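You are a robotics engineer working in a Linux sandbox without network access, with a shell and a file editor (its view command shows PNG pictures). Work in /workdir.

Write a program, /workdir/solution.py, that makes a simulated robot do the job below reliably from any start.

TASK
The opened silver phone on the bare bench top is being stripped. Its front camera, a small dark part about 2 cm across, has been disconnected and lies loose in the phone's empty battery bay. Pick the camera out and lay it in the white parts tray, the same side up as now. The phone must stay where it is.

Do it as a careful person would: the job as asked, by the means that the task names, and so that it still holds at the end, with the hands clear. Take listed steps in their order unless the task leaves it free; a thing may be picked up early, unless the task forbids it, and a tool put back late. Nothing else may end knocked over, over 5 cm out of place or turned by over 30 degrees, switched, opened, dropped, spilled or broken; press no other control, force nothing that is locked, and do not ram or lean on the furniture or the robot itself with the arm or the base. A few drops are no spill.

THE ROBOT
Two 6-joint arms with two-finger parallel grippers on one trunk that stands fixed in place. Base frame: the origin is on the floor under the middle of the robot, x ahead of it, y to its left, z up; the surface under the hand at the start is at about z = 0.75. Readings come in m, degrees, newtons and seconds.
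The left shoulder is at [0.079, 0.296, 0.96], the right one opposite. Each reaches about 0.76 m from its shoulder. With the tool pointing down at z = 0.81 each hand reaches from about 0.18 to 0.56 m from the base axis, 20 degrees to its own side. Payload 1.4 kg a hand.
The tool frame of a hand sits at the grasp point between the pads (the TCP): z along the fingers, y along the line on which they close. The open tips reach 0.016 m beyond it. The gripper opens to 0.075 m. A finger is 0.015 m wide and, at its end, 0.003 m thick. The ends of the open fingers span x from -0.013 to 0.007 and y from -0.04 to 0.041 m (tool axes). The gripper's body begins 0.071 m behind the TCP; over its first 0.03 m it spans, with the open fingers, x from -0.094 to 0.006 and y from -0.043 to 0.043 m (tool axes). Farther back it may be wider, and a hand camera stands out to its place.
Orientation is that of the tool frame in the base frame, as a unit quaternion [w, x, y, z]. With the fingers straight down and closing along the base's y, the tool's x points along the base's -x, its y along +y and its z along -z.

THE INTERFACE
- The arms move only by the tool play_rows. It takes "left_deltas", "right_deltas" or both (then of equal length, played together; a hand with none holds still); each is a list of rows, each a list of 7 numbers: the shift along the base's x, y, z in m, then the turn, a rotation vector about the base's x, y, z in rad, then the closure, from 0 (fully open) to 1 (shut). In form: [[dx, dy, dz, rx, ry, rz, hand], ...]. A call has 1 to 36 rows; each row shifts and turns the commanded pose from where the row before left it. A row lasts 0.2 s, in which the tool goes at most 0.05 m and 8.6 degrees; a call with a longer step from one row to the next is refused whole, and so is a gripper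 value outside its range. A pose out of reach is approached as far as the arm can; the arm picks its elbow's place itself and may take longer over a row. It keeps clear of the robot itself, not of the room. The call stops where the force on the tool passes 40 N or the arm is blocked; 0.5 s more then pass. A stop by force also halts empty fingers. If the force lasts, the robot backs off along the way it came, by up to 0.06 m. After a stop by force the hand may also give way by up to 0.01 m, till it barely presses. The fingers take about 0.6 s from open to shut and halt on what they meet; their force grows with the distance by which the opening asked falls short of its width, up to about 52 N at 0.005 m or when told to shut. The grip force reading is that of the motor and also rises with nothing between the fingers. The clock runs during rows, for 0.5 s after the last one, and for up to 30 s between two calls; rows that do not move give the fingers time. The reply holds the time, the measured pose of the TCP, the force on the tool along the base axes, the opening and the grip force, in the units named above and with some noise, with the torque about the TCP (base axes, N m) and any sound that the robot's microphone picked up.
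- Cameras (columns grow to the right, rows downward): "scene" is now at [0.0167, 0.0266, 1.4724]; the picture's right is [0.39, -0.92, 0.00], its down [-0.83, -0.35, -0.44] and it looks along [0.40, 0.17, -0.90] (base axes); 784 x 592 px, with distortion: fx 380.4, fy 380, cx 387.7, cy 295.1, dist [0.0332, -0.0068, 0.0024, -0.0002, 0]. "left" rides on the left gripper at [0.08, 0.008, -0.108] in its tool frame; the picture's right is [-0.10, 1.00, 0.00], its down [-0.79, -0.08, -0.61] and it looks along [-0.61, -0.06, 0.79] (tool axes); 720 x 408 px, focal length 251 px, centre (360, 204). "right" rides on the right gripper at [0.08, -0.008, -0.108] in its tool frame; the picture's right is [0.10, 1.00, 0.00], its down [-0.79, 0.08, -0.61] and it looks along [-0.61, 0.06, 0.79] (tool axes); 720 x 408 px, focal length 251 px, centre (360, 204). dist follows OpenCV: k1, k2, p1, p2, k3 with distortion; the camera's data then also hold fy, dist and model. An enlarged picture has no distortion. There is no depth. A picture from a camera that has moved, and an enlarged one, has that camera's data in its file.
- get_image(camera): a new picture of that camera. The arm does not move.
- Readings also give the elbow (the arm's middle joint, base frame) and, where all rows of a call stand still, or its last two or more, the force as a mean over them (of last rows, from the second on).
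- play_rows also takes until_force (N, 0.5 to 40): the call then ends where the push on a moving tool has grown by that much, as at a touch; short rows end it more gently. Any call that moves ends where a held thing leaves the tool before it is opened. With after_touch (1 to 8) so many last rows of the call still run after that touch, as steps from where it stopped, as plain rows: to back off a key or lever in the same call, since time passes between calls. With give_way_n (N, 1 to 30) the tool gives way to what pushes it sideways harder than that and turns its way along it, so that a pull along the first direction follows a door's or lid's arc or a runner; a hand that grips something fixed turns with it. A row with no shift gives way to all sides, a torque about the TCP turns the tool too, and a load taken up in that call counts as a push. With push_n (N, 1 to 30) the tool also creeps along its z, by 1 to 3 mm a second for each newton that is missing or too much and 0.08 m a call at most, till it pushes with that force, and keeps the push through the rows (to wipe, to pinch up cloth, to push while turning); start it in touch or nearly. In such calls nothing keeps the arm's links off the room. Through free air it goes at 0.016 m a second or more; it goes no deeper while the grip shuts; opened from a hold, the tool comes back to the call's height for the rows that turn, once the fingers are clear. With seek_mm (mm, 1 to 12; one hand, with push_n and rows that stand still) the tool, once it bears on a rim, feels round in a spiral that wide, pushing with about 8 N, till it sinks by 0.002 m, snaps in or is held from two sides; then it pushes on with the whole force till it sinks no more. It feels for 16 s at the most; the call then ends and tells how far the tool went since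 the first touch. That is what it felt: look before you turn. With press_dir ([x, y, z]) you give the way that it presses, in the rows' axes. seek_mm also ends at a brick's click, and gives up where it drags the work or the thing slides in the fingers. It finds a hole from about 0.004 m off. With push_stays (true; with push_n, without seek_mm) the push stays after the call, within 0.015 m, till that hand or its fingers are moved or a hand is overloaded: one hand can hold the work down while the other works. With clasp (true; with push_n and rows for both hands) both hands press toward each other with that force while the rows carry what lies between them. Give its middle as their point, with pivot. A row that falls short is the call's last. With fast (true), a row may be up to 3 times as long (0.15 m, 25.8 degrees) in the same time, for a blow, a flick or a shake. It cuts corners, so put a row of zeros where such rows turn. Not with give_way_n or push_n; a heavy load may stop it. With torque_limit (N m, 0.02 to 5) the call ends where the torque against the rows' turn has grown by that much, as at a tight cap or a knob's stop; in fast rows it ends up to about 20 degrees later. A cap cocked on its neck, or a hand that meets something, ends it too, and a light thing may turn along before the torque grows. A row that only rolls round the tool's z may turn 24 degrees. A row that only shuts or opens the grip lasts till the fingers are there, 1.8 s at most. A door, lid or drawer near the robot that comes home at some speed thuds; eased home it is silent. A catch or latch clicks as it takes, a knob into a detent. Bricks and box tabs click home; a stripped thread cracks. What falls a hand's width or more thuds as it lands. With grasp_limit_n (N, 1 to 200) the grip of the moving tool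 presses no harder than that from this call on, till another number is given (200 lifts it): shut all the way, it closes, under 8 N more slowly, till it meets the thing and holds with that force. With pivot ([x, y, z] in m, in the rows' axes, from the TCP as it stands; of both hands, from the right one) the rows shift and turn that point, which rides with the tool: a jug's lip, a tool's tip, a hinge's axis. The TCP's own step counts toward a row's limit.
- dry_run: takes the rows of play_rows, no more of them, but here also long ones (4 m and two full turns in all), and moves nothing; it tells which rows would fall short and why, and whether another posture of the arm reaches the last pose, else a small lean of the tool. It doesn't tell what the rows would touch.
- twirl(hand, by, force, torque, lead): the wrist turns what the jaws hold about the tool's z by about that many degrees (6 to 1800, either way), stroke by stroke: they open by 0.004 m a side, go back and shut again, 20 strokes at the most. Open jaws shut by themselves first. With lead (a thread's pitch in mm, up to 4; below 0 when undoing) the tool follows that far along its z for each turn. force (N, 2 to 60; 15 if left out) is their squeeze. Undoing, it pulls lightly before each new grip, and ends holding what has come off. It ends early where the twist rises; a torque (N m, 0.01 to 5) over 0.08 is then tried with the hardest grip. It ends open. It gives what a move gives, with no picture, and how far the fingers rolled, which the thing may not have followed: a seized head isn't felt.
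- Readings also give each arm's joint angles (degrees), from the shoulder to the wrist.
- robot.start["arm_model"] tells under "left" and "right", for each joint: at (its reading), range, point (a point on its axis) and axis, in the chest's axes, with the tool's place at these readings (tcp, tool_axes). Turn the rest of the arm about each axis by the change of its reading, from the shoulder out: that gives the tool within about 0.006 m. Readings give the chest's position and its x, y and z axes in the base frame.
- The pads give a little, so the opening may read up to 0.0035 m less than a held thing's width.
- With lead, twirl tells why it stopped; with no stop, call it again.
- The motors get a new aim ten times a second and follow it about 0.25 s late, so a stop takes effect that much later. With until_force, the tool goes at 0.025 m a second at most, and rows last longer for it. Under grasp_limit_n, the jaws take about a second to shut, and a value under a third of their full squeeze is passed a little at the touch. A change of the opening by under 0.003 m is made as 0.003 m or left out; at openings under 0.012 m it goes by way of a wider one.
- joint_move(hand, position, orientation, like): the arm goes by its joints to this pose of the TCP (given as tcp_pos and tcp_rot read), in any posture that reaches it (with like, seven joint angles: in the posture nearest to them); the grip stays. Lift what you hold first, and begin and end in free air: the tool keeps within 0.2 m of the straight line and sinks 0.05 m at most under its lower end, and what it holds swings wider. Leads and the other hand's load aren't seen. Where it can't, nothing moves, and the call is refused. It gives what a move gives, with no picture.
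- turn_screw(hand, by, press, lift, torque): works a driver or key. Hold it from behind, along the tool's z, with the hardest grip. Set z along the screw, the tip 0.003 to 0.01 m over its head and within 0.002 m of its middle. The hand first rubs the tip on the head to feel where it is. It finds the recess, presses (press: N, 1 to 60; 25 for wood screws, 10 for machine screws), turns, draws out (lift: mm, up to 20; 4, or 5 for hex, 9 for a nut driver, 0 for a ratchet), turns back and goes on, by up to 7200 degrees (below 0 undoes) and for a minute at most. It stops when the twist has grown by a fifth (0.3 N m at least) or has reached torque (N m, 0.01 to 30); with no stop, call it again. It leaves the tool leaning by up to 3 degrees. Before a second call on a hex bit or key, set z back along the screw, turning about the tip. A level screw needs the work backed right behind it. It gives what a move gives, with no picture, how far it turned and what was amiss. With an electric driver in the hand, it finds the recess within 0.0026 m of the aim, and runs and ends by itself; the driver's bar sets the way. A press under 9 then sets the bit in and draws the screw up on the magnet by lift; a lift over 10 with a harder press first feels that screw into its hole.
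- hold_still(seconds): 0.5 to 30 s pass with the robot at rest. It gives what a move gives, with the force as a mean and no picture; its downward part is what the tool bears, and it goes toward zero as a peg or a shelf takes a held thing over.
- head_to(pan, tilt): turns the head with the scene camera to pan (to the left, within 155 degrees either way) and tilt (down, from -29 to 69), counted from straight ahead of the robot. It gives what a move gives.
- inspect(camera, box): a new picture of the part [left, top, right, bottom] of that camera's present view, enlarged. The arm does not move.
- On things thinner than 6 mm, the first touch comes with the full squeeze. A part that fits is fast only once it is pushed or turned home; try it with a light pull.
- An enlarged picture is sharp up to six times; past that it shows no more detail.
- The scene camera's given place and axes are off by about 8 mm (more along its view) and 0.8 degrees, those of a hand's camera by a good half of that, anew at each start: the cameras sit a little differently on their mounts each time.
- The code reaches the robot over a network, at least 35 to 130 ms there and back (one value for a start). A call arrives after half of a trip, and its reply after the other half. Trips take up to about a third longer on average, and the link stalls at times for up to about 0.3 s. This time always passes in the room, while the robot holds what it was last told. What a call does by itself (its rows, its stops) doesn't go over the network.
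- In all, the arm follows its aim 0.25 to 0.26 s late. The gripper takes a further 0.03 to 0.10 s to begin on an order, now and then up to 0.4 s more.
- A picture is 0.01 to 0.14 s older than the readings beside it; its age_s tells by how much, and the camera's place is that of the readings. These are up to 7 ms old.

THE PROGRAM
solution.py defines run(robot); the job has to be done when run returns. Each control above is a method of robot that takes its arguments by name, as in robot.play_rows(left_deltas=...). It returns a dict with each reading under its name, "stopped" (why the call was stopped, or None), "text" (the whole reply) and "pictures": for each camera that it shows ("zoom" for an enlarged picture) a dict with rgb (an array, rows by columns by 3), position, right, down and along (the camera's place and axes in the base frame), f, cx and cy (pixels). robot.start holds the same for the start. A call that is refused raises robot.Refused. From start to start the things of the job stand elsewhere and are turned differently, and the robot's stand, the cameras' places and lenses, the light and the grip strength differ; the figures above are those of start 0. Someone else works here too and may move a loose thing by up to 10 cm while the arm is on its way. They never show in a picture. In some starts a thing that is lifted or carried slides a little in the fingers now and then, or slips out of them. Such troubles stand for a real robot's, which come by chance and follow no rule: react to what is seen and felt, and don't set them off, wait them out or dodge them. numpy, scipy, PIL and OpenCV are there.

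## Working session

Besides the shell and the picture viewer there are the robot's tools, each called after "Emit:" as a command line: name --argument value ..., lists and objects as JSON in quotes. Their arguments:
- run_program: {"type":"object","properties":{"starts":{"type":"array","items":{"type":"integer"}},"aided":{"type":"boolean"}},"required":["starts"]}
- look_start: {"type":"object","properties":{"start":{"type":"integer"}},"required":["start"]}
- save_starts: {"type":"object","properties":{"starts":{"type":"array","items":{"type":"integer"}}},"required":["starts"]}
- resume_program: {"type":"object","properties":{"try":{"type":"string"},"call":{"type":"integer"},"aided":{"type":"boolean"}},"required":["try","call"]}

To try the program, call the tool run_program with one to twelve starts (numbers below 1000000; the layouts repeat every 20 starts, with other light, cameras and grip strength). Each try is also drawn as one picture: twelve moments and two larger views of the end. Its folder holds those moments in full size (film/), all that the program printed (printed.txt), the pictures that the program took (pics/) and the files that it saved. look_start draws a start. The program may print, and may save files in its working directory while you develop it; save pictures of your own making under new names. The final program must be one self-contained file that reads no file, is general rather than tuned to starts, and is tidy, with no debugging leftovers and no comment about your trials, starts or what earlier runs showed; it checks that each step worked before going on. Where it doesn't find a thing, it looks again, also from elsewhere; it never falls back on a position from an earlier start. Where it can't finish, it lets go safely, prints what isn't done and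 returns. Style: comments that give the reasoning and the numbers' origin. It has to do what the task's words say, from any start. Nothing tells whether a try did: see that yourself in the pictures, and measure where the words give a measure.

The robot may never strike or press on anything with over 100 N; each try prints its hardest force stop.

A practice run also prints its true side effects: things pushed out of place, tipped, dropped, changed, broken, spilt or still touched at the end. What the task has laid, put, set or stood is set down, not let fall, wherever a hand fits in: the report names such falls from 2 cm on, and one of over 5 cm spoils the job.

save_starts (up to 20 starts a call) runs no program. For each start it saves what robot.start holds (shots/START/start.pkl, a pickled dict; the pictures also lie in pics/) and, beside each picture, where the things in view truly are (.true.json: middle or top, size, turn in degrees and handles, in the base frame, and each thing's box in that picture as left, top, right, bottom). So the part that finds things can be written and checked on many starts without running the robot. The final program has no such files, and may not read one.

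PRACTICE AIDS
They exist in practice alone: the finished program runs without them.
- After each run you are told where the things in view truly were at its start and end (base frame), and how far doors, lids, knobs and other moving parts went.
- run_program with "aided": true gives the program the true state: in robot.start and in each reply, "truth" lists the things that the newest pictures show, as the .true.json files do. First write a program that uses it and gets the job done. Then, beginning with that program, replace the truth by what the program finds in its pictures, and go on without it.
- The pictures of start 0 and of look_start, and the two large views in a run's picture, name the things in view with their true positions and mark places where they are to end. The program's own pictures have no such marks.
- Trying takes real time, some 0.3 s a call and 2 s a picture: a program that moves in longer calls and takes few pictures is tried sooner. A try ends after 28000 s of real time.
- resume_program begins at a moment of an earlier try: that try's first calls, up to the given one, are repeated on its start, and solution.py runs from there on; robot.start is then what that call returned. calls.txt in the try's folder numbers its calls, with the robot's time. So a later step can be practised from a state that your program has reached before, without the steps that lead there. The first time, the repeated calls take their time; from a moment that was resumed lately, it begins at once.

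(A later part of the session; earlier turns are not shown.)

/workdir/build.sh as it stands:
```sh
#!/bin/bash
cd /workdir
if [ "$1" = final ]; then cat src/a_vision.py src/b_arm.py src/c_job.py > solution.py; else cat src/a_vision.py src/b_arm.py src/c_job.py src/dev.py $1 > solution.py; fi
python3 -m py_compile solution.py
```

Emit:
run_program --starts '[130,131,132,133,134,135,136,137,138,139]'

```text
start 130: the program ran to its end; ended at 83 s after 82 calls; force stops 0; side effects: none; picture: runs/074_start130/film.png
truly, at the start (base frame, m): front camera middle [0.426, 0.049, 0.753], turned -90.0 degrees; white parts tray top [0.356, -0.098, 0.753], turned -134.0 degrees; opened phone middle [0.43, 0.04, 0.753], turned -90.0 degrees; speaker module middle [0.38, 0.02, 0.753], turned -90.0 degrees; logic board middle [0.44, 0.032, 0.753], turned -90.0 degrees; rear camera middle [0.491, 0.02, 0.753], turned -90.0 degrees; parts tray middle [0.356, -0.098, 0.757], turned -134.0 degrees; speaker module middle [0.649, 0.206, 0.8], turned -85.0 degrees; opened phone middle [0.697, 0.23, 0.8], turned -85.0 degrees; logic board middle [0.707, 0.222, 0.799], turned -85.0 degrees; opened phone middle [0.709, 0.227, 0.793], turned -82.0 degrees; mobile phone middle [0.71, 0.224, 0.786], turned -88.0 degrees; table fan middle [0.551, 0.474, 0.935], turned -90.0 degrees; logic board middle [0.72, 0.221, 0.792], turned -82.0 degrees; fan rotor middle [0.547, 0.409, 1.156], turned to -0.2 degrees (shut 0.0, open 360.0); tilting fan head middle [0.547, 0.439, 1.157], turned to -0.0 degrees (shut 0.0, open 30.0)
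truly, at the end (base frame, m): front camera middle [0.355, -0.096, 0.756], turned -144.0 degrees; white parts tray top [0.357, -0.1, 0.753], turned -134.0 degrees; opened phone middle [0.43, 0.04, 0.753], turned -90.0 degrees; parts tray middle [0.357, -0.1, 0.757], turned -134.0 degrees; phone screw middle [0.368, 0.029, 0.753], turned -90.0 degrees; table fan middle [0.551, 0.474, 0.935], turned -90.0 degrees; speaker module middle [0.38, 0.02, 0.753], turned -90.0 degrees; phone screw middle [0.399, 0.027, 0.753], turned -90.0 degrees; phone screw middle [0.392, 0.012, 0.753], turned -90.0 degrees; fan rotor middle [0.547, 0.409, 1.156], turned to -0.2 degrees (shut 0.0, open 360.0); logic board middle [0.44, 0.032, 0.753], turned -90.0 degrees; tilting fan head middle [0.547, 0.439, 1.157], turned to -0.0 degrees (shut 0.0, open 30.0); phone screw middle [0.481, 0.028, 0.753], turned -90.0 degrees; phone screw middle [0.461, 0.012, 0.753], turned -90.0 degrees; rear camera middle [0.491, 0.02, 0.753], turned -90.0 degrees; speaker module middle [0.649, 0.206, 0.8], turned -85.0 degrees
truly, parts that move: fan rotor turns from 0 (shut) to 360 (open) degrees: -0.2 at the start, -0.2 to -0.2 on the way, -0.2 at the end; tilting fan head turns from 0 (shut) to 30 (open) degrees: -0 at the start, -0 to -0 on the way, -0 at the end; tweezer arm turns from 0 (shut) to 3 (open) degrees: 3.2 at the start, 3.2 to 3.2 on the way, 3.2 at the end; fan dial turns from 0 (shut) to 120 (open) degrees: 0 at the start, 0 to 0 on the way, 0 at the end
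The front camera lies in the parts tray, lens up.

start 131: the program ran to its end; ended at 142 s after 127 calls; force stops 0; side effects: none; picture: runs/074_start131/film.png
truly, at the start (base frame, m): front camera middle [0.476, 0.149, 0.753], turned -90.0 degrees; white parts tray top [0.456, -0.03, 0.753], turned -117.0 degrees; opened phone middle [0.48, 0.14, 0.753], turned -90.0 degrees; parts tray middle [0.456, -0.03, 0.757], turned -117.0 degrees; speaker module middle [0.43, 0.12, 0.753], turned -90.0 degrees; logic board middle [0.49, 0.132, 0.753], turned -90.0 degrees; speaker module middle [0.699, 0.306, 0.8], turned -85.0 degrees; fan rotor middle [0.597, 0.509, 1.156], turned to -0.2 degrees (shut 0.0, open 360.0); fan dial middle [0.566, 0.581, 0.951], turned to 0.0 degrees (shut 0.0, open 120.0); tilting fan head middle [0.597, 0.539, 1.157], turned to -0.0 degrees (shut 0.0, open 30.0)
truly, at the end (base frame, m): front camera middle [0.472, -0.011, 0.756], turned 136.0 degrees; white parts tray top [0.456, -0.03, 0.753], turned -117.0 degrees; opened phone middle [0.481, 0.14, 0.753], turned -90.0 degrees; phone screw middle [0.418, 0.129, 0.753], turned -90.0 degrees; speaker module middle [0.43, 0.12, 0.753], turned -90.0 degrees; phone screw middle [0.449, 0.127, 0.753], turned -90.0 degrees; phone screw middle [0.442, 0.111, 0.753], turned -90.0 degrees; logic board middle [0.49, 0.131, 0.753], turned -90.0 degrees; phone screw middle [0.511, 0.112, 0.753], turned -90.0 degrees; phone screw middle [0.531, 0.128, 0.753], turned -90.0 degrees; rear camera middle [0.541, 0.12, 0.753], turned -90.0 degrees; parts tray middle [0.456, -0.03, 0.757], turned -117.0 degrees; fan dial middle [0.566, 0.581, 0.951], turned to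 0.0 degrees (shut 0.0, open 120.0); fan rotor middle [0.597, 0.509, 1.156], turned to -0.2 degrees (shut 0.0, open 360.0); table fan middle [0.601, 0.574, 0.935], turned -90.0 degrees
truly, parts that move: fan rotor turns from 0 (shut) to 360 (open) degrees: -0.2 at the start, -0.2 to -0.2 on the way, -0.2 at the end; fan dial turns from 0 (shut) to 120 (open) degrees: 0 at the start, 0 to 0 on the way, 0 at the end; tilting fan head turns from 0 (shut) to 30 (open) degrees: -0 at the start, -0 to -0 on the way, -0 at the end; tweezer arm turns from 0 (shut) to 3 (open) degrees: 3.2 at the start, 3.2 to 3.2 on the way, 3.2 at the end
Looking again: the left arm: stopped in row 5 (left hand): the held thing left the tool; the commanded pose is now the measured one
The front camera lies in the parts tray, lens up.

start 132: the program ran to its end; ended at 79 s after 78 calls; force stops 0; side effects: none; picture: runs/074_start132/film.png
truly, at the start (base frame, m): front camera middle [0.476, 0.149, 0.753], turned -90.0 degrees; white parts tray top [0.388, -0.13, 0.753], turned -37.0 degrees; opened phone middle [0.48, 0.14, 0.753], turned -90.0 degrees; parts tray middle [0.388, -0.13, 0.757], turned -37.0 degrees; speaker module middle [0.43, 0.12, 0.753], turned -90.0 degrees; logic board middle [0.49, 0.132, 0.753], turned -90.0 degrees
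truly, at the end (base frame, m): front camera middle [0.397, -0.132, 0.756], turned -145.0 degrees; white parts tray top [0.388, -0.13, 0.753], turned -37.0 degrees; opened phone middle [0.48, 0.14, 0.753], turned -90.0 degrees; parts tray middle [0.388, -0.13, 0.757], turned -37.0 degrees; speaker module middle [0.43, 0.12, 0.753], turned -90.0 degrees; logic board middle [0.49, 0.132, 0.753], turned -90.0 degrees; fan dial middle [0.566, 0.581, 0.951], turned to 0.0 degrees (shut 0.0, open 120.0); table fan middle [0.601, 0.574, 0.935], turned -90.0 degrees; fan rotor middle [0.597, 0.509, 1.156], turned to -0.2 degrees (shut 0.0, open 360.0)
truly, parts that move: fan dial turns from 0 (shut) to 120 (open) degrees: 0 at the start, 0 to 0 on the way, 0 at the end; fan rotor turns from 0 (shut) to 360 (open) degrees: -0.2 at the start, -0.2 to -0.2 on the way, -0.2 at the end; tweezer arm turns from 0 (shut) to 3 (open) degrees: 3.2 at the start, 3.2 to 3.2 on the way, 3.2 at the end
The front camera lies in the parts tray, lens up.

start 133: the program ran to its end; ended at 220 s after 225 calls; force stops 0; side effects: none; picture: runs/074_start133/film.png
truly, at the start (base frame, m): front camera middle [0.426, 0.099, 0.753], turned -90.0 degrees; white parts tray top [0.444, -0.036, 0.753], turned -110.0 degrees; opened phone middle [0.43, 0.09, 0.753], turned -90.0 degrees; parts tray middle [0.444, -0.036, 0.757], turned -110.0 degrees; speaker module middle [0.38, 0.07, 0.753], turned -90.0 degrees; logic board middle [0.439, 0.082, 0.753], turned -90.0 degrees; speaker module middle [0.649, 0.256, 0.8], turned -85.0 degrees; tweezer arm middle [0.709, -0.136, 0.792], turned to 3.2 degrees (shut 0.0, open 3.0); fan rotor middle [0.547, 0.46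, 1.156], turned to -0.2 degrees (shut 0.0, open 360.0); fan dial middle [0.516, 0.531, 0.951], turned to 0.0 degrees (shut 0.0, open 120.0); tilting fan head middle [0.547, 0.489, 1.157], turned to -0.0 degrees (shut 0.0, open 30.0)
truly, at the end (base frame, m): front camera middle [0.45, -0.043, 0.756], turned -53.0 degrees; white parts tray top [0.444, -0.036, 0.753], turned -110.0 degrees; opened phone middle [0.43, 0.09, 0.753], turned -90.0 degrees; phone screw middle [0.368, 0.08, 0.753], turned -90.0 degrees; speaker module middle [0.38, 0.071, 0.753], turned -90.0 degrees; phone screw middle [0.399, 0.077, 0.753], turned -90.0 degrees; fan dial middle [0.516, 0.531, 0.951], turned to 0.0 degrees (shut 0.0, open 120.0); phone screw middle [0.392, 0.062, 0.753], turned -90.0 degrees; logic board middle [0.44, 0.082, 0.753], turned -90.0 degrees; parts tray middle [0.444, -0.036, 0.757], turned -110.0 degrees; phone screw middle [0.461, 0.062, 0.753], turned -90.0 degrees; phone screw middle [0.481, 0.079, 0.753], turned -90.0 degrees; table fan middle [0.551, 0.524, 0.935], turned -90.0 degrees; rear camera middle [0.491, 0.07, 0.753], turned -90.0 degrees; fan rotor middle [0.547, 0.46, 1.156], turned to -0.2 degrees (shut 0.0, open 360.0); tilting fan head middle [0.547, 0.489, 1.157], turned to -0.0 degrees (shut 0.0, open 30.0)
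truly, parts that move: tweezer arm turns from 0 (shut) to 3 (open) degrees: 3.2 at the start, 3.2 to 3.2 on the way, 3.2 at the end; fan rotor turns from 0 (shut) to 360 (open) degrees: -0.2 at the start, -0.2 to -0.2 on the way, -0.2 at the end; fan dial turns from 0 (shut) to 120 (open) degrees: 0 at the start, 0 to 0 on the way, 0 at the end; tilting fan head turns from 0 (shut) to 30 (open) degrees: -0 at the start, -0 to -0 on the way, -0 at the end
Looking again: the left arm: stopped in row 6 (left hand): the held thing left the tool; the commanded pose is now the measured one
Looking again: the left arm: stopped in row 10 (left hand): the held thing left the tool; the commanded pose is now the measured one
The front camera lies in the parts tray, lens up.

start 134: the program ran to its end; ended at 111 s after 108 calls; force stops 0; side effects: none; picture: runs/074_start134/film.png
truly, at the start (base frame, m): front camera middle [0.476, 0.099, 0.753], turned -90.0 degrees; white parts tray top [0.36, -0.148, 0.753], turned -173.0 degrees; opened phone middle [0.48, 0.09, 0.753], turned -90.0 degrees; parts tray middle [0.36, -0.148, 0.757], turned -173.0 degrees; speaker module middle [0.43, 0.07, 0.753], turned -90.0 degrees; fan dial middle [0.566, 0.531, 0.951], turned to 0.0 degrees (shut 0.0, open 120.0); logic board middle [0.49, 0.082, 0.753], turned -90.0 degrees; rear camera middle [0.541, 0.07, 0.753], turned -90.0 degrees; table fan middle [0.601, 0.524, 0.935], turned -90.0 degrees; fan rotor middle [0.597, 0.459, 1.156], turned to -0.2 degrees (shut 0.0, open 360.0); tilting fan head middle [0.597, 0.489, 1.157], turned to -0.0 degrees (shut 0.0, open 30.0); tweezer arm middle [0.759, -0.136, 0.792], turned to 3.2 degrees (shut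 0.0, open 3.0); curved tweezers middle [0.769, -0.139, 0.787], turned -5.0 degrees
truly, at the end (base frame, m): front camera middle [0.365, -0.139, 0.756], turned -146.0 degrees; white parts tray top [0.36, -0.148, 0.753], turned -173.0 degrees; opened phone middle [0.48, 0.09, 0.753], turned -90.0 degrees; parts tray middle [0.36, -0.148, 0.757], turned -173.0 degrees; speaker module middle [0.43, 0.07, 0.753], turned -90.0 degrees; logic board middle [0.49, 0.082, 0.753], turned -90.0 degrees; table fan middle [0.601, 0.524, 0.935], turned -90.0 degrees; fan rotor middle [0.597, 0.459, 1.156], turned to -0.2 degrees (shut 0.0, open 360.0); tilting fan head middle [0.597, 0.489, 1.157], turned to -0.0 degrees (shut 0.0, open 30.0)
truly, parts that move: fan dial turns from 0 (shut) to 120 (open) degrees: 0 at the start, 0 to 0 on the way, 0 at the end; fan rotor turns from 0 (shut) to 360 (open) degrees: -0.2 at the start, -0.2 to -0.2 on the way, -0.2 at the end; tilting fan head turns from 0 (shut) to 30 (open) degrees: -0 at the start, -0 to -0 on the way, -0 at the end; tweezer arm turns from 0 (shut) to 3 (open) degrees: 3.2 at the start, 3.2 to 3.2 on the way, 3.2 at the end
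The front camera lies in the parts tray, lens up.

start 135: the program ran to its end; ended at 91 s after 83 calls; force stops 0; side effects: none; picture: runs/074_start135/film.png
truly, at the start (base frame, m): front camera middle [0.476, 0.149, 0.753], turned -90.0 degrees; white parts tray top [0.413, -0.14, 0.753], turned -9.0 degrees; opened phone middle [0.48, 0.14, 0.753], turned -90.0 degrees; speaker module middle [0.43, 0.12, 0.753], turned -90.0 degrees; logic board middle [0.49, 0.132, 0.753], turned -90.0 degrees; rear camera middle [0.541, 0.12, 0.753], turned -90.0 degrees; parts tray middle [0.413, -0.14, 0.757], turned -9.0 degrees; speaker module middle [0.699, 0.306, 0.8], turned -85.0 degrees; opened phone middle [0.747, 0.33, 0.8], turned -85.0 degrees; logic board middle [0.757, 0.322, 0.799], turned -85.0 degrees; opened phone middle [0.759, 0.327, 0.793], turned -82.0 degrees; mobile phone middle [0.76, 0.324, 0.786], turned -88.0 degrees
truly, at the end (base frame, m): front camera middle [0.422, -0.14, 0.756], turned -137.0 degrees; white parts tray top [0.413, -0.141, 0.753], turned -9.0 degrees; opened phone middle [0.48, 0.14, 0.753], turned -90.0 degrees; parts tray middle [0.413, -0.141, 0.757], turned -9.0 degrees; speaker module middle [0.43, 0.12, 0.753], turned -90.0 degrees; logic board middle [0.49, 0.132, 0.753], turned -90.0 degrees; rear camera middle [0.541, 0.12, 0.753], turned -90.0 degrees; fan rotor middle [0.597, 0.509, 1.156], turned to -0.2 degrees (shut 0.0, open 360.0); table fan middle [0.601, 0.574, 0.935], turned -90.0 degrees
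truly, parts that move: fan rotor turns from 0 (shut) to 360 (open) degrees: -0.2 at the start, -0.2 to -0.2 on the way, -0.2 at the end; tweezer arm turns from 0 (shut) to 3 (open) degrees: 3.2 at the start, 3.2 to 3.2 on the way, 3.2 at the end; fan dial turns from 0 (shut) to 120 (open) degrees: 0 at the start, 0 to 0 on the way, 0 at the end
The front camera lies in the parts tray, lens up.

start 136: the program ran to its end; ended at 104 s after 108 calls; force stops 0; side effects: none; picture: runs/074_start136/film.png
truly, at the start (base frame, m): front camera middle [0.426, 0.149, 0.753], turned -90.0 degrees; white parts tray top [0.376, -0.139, 0.753], turned -89.0 degrees; opened phone middle [0.43, 0.14, 0.753], turned -90.0 degrees; speaker module middle [0.38, 0.12, 0.753], turned -90.0 degrees; logic board middle [0.44, 0.132, 0.753], turned -90.0 degrees; rear camera middle [0.491, 0.12, 0.753], turned -90.0 degrees; parts tray middle [0.376, -0.139, 0.757], turned -89.0 degrees; speaker module middle [0.649, 0.306, 0.8], turned -85.0 degrees; opened phone middle [0.697, 0.33, 0.8], turned -85.0 degrees; logic board middle [0.707, 0.322, 0.799], turned -85.0 degrees; opened phone middle [0.709, 0.327, 0.793], turned -82.0 degrees; mobile phone middle [0.71, 0.324, 0.786], turned -88.0 degrees; repair mat middle [0.75, 0.05, 0.786], turned -88.0 degrees; tweezer arm middle [0.709, -0.086, 0.792], turned to 3.2 degrees (shut 0.0, open 3.0); lap desk middle [0.767, 0.078, 0.766], turned -90.0 degrees
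truly, at the end (base frame, m): front camera middle [0.371, -0.147, 0.756], turned -142.0 degrees; white parts tray top [0.376, -0.139, 0.753], turned -89.0 degrees; opened phone middle [0.43, 0.14, 0.753], turned -90.0 degrees; parts tray middle [0.376, -0.139, 0.757], turned -89.0 degrees; speaker module middle [0.38, 0.12, 0.753], turned -90.0 degrees; logic board middle [0.44, 0.131, 0.753], turned -90.0 degrees; rear camera middle [0.491, 0.12, 0.753], turned -90.0 degrees; speaker module middle [0.649, 0.306, 0.8], turned -85.0 degrees; fan rotor middle [0.547, 0.509, 1.156], turned to -0.2 degrees (shut 0.0, open 360.0); table fan middle [0.551, 0.574, 0.935], turned -90.0 degrees; speaker module middle [0.662, 0.301, 0.793], turned -82.0 degrees; tilting fan head middle [0.547, 0.539, 1.157], turned to -0.0 degrees (shut 0.0, open 30.0)
truly, parts that move: tweezer arm turns from 0 (shut) to 3 (open) degrees: 3.2 at the start, 3.2 to 3.2 on the way, 3.2 at the end; fan rotor turns from 0 (shut) to 360 (open) degrees: -0.2 at the start, -0.2 to -0.2 on the way, -0.2 at the end; tilting fan head turns from 0 (shut) to 30 (open) degrees: -0 at the start, -0 to -0 on the way, -0 at the end; fan dial turns from 0 (shut) to 120 (open) degrees: 0 at the start, 0 to 0 on the way, 0 at the end
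The front camera lies in the parts tray, lens up.

start 137: the program ran to its end; ended at 81 s after 82 calls; force stops 0; side effects: none; picture: runs/074_start137/film.png
truly, at the start (base frame, m): front camera middle [0.426, 0.049, 0.753], turned -90.0 degrees; white parts tray top [0.383, -0.212, 0.753], turned -156.0 degrees; opened phone middle [0.43, 0.04, 0.753], turned -90.0 degrees; speaker module middle [0.38, 0.02, 0.753], turned -90.0 degrees; logic board middle [0.44, 0.032, 0.753], turned -90.0 degrees; rear camera middle [0.491, 0.02, 0.753], turned -90.0 degrees; parts tray middle [0.383, -0.212, 0.757], turned -156.0 degrees; speaker module middle [0.649, 0.206, 0.8], turned -85.0 degrees; opened phone middle [0.697, 0.23, 0.8], turned -85.0 degrees; logic board middle [0.707, 0.222, 0.799], turned -85.0 degrees; opened phone middle [0.709, 0.227, 0.793], turned -82.0 degrees; tweezer arm middle [0.709, -0.186, 0.792], turned to 3.2 degrees (shut 0.0, open 3.0); mobile phone middle [0.71, 0.224, 0.786], turned -88.0 degrees
truly, at the end (base frame, m): front camera middle [0.388, -0.219, 0.756], turned -74.0 degrees; white parts tray top [0.383, -0.212, 0.753], turned -156.0 degrees; opened phone middle [0.43, 0.04, 0.753], turned -90.0 degrees; parts tray middle [0.383, -0.212, 0.757], turned -156.0 degrees; table fan middle [0.551, 0.474, 0.935], turned -90.0 degrees; fan rotor middle [0.547, 0.409, 1.156], turned to -0.2 degrees (shut 0.0, open 360.0); speaker module middle [0.38, 0.02, 0.753], turned -90.0 degrees; tilting fan head middle [0.547, 0.439, 1.157], turned to -0.0 degrees (shut 0.0, open 30.0); logic board middle [0.44, 0.032, 0.753], turned -90.0 degrees; rear camera middle [0.491, 0.02, 0.753], turned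 -90.0 degrees; speaker module middle [0.649, 0.206, 0.8], turned -85.0 degrees
truly, parts that move: tweezer arm turns from 0 (shut) to 3 (open) degrees: 3.2 at the start, 3.2 to 3.2 on the way, 3.2 at the end; fan rotor turns from 0 (shut) to 360 (open) degrees: -0.2 at the start, -0.2 to -0.2 on the way, -0.2 at the end; tilting fan head turns from 0 (shut) to 30 (open) degrees: -0 at the start, -0 to -0 on the way, -0 at the end
The front camera lies in the parts tray, lens up.

start 138: the program ran to its end; ended at 89 s after 79 calls; force stops 0; side effects: none; picture: runs/074_start138/film.png
truly, at the start (base frame, m): front camera middle [0.476, 0.149, 0.753], turned -90.0 degrees; white parts tray top [0.419, -0.012, 0.753], turned -130.0 degrees; opened phone middle [0.48, 0.14, 0.753], turned -90.0 degrees; parts tray middle [0.419, -0.012, 0.757], turned -130.0 degrees; speaker module middle [0.43, 0.12, 0.753], turned -90.0 degrees; logic board middle [0.49, 0.132, 0.753], turned -90.0 degrees; fan dial middle [0.566, 0.581, 0.951], turned to 0.0 degrees (shut 0.0, open 120.0); fan rotor middle [0.597, 0.509, 1.156], turned to -0.2 degrees (shut 0.0, open 360.0); tilting fan head middle [0.597, 0.539, 1.157], turned to -0.0 degrees (shut 0.0, open 30.0); table fan middle [0.601, 0.574, 0.935], turned -90.0 degrees
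truly, at the end (base frame, m): front camera middle [0.423, -0.014, 0.756], turned -130.0 degrees; white parts tray top [0.419, -0.012, 0.753], turned -130.0 degrees; opened phone middle [0.48, 0.14, 0.753], turned -90.0 degrees; phone screw middle [0.418, 0.129, 0.753], turned -90.0 degrees; speaker module middle [0.43, 0.12, 0.753], turned -90.0 degrees; phone screw middle [0.449, 0.127, 0.753], turned -90.0 degrees; phone screw middle [0.442, 0.112, 0.753], turned -90.0 degrees; logic board middle [0.49, 0.132, 0.753], turned -90.0 degrees; phone screw middle [0.511, 0.112, 0.753], turned -90.0 degrees; phone screw middle [0.531, 0.128, 0.753], turned -90.0 degrees; parts tray middle [0.419, -0.012, 0.757], turned -130.0 degrees; rear camera middle [0.541, 0.12, 0.753], turned -90.0 degrees; fan rotor middle [0.597, 0.509, 1.156], turned to -0.2 degrees (shut 0.0, open 360.0); table fan middle [0.601, 0.574, 0.935], turned -90.0 degrees
truly, parts that move: fan dial turns from 0 (shut) to 120 (open) degrees: 0 at the start, 0 to 0 on the way, 0 at the end; fan rotor turns from 0 (shut) to 360 (open) degrees: -0.2 at the start, -0.2 to -0.2 on the way, -0.2 at the end; tilting fan head turns from 0 (shut) to 30 (open) degrees: -0 at the start, -0 to -0 on the way, -0 at the end; tweezer arm turns from 0 (shut) to 3 (open) degrees: 3.2 at the start, 3.2 to 3.2 on the way, 3.2 at the end
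The front camera lies in the parts tray, lens up.

start 139: the program ran to its end; ended at 80 s after 77 calls; force stops 0; side effects: none; picture: runs/074_start139/film.png
truly, at the start (base frame, m): front camera middle [0.426, 0.149, 0.753], turned -90.0 degrees; white parts tray top [0.442, -0.127, 0.753], turned -105.0 degrees; opened phone middle [0.43, 0.14, 0.753], turned -90.0 degrees; parts tray middle [0.442, -0.127, 0.757], turned -105.0 degrees; fan dial middle [0.516, 0.581, 0.951], turned to 0.0 degrees (shut 0.0, open 120.0); fan rotor middle [0.547, 0.51, 1.156], turned to -0.2 degrees (shut 0.0, open 360.0); tilting fan head middle [0.547, 0.539, 1.157], turned to -0.0 degrees (shut 0.0, open 30.0); table fan middle [0.551, 0.574, 0.935], turned -90.0 degrees; speaker module middle [0.38, 0.12, 0.753], turned -90.0 degrees; logic board middle [0.439, 0.132, 0.753], turned -90.0 degrees; tweezer arm middle [0.709, -0.086, 0.792], turned to 3.2 degrees (shut 0.0, open 3.0); curved tweezers middle [0.719, -0.089, 0.787], turned -5.0 degrees; rear camera middle [0.491, 0.12, 0.753], turned -90.0 degrees
truly, at the end (base frame, m): front camera middle [0.444, -0.115, 0.756], turned -142.0 degrees; white parts tray top [0.442, -0.127, 0.753], turned -105.0 degrees; opened phone middle [0.43, 0.14, 0.753], turned -90.0 degrees; speaker module middle [0.38, 0.12, 0.753], turned -90.0 degrees; parts tray middle [0.442, -0.127, 0.757], turned -105.0 degrees; logic board middle [0.44, 0.132, 0.753], turned -90.0 degrees; rear camera middle [0.491, 0.12, 0.753], turned -90.0 degrees; fan rotor middle [0.547, 0.51, 1.156], turned to -0.2 degrees (shut 0.0, open 360.0); speaker module middle [0.649, 0.306, 0.8], turned -85.0 degrees;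 table fan middle [0.551, 0.574, 0.935], turned -90.0 degrees; tilting fan head middle [0.547, 0.539, 1.157], turned to -0.0 degrees (shut 0.0, open 30.0)
truly, parts that move: fan dial turns from 0 (shut) to 120 (open) degrees: 0 at the start, 0 to 0 on the way, 0 at the end; fan rotor turns from 0 (shut) to 360 (open) degrees: -0.2 at the start, -0.2 to -0.2 on the way, -0.2 at the end; tilting fan head turns from 0 (shut) to 30 (open) degrees: -0 at the start, -0 to -0 on the way, -0 at the end; tweezer arm turns from 0 (shut) to 3 (open) degrees: 3.2 at the start, 3.2 to 3.2 on the way, 3.2 at the end
The front camera lies in the parts tray, lens up.
```

```bash
cd /workdir && ls && wc -l solution.py && cp solution.py /tmp/sol_before.py && ./build.sh final && cmp solution.py /tmp/sol_before.py && echo same; ls runs | tail -12
```

```text
__pycache__
arm0.py
brief.sh
build.sh
felt.py
kin.py
leads.py
lib.py
mont.py
phonemoves.py
pic_of.py
pics
reg.py
runs
scale.py
shots
show.py
show.sh
solution.py
src
src_013
src_020
src_030
src_036
src_046
src_053
src_062
src_064
src_074
start0
summ.py
t1.py
t10.py
t11.py
t12.py
t13.py
t14.py
t15.py
t16.py
t17.py
t18.py
t19.py
t2.py
t20.py
t21.py
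t22.py
t23.py
t24.py
t25.py
t26.py
t27.py
t28.py
t29.py
t3.py
t30.py
t31.py
t32.py
t33.py
t34.py
t35.py
t36.py
t37.py
t38.py
t39.py
t4.py
t40.py
t41.py
t42.py
t5.py
t6.py
t7.py
t8.py
t9.py
touchstat.py
tv.py
1123 solution.py
same
073_start43
073_start49
074_start130
074_start131
074_start132
074_start133
074_start134
074_start135
074_start136
074_start137
074_start138
074_start139
```

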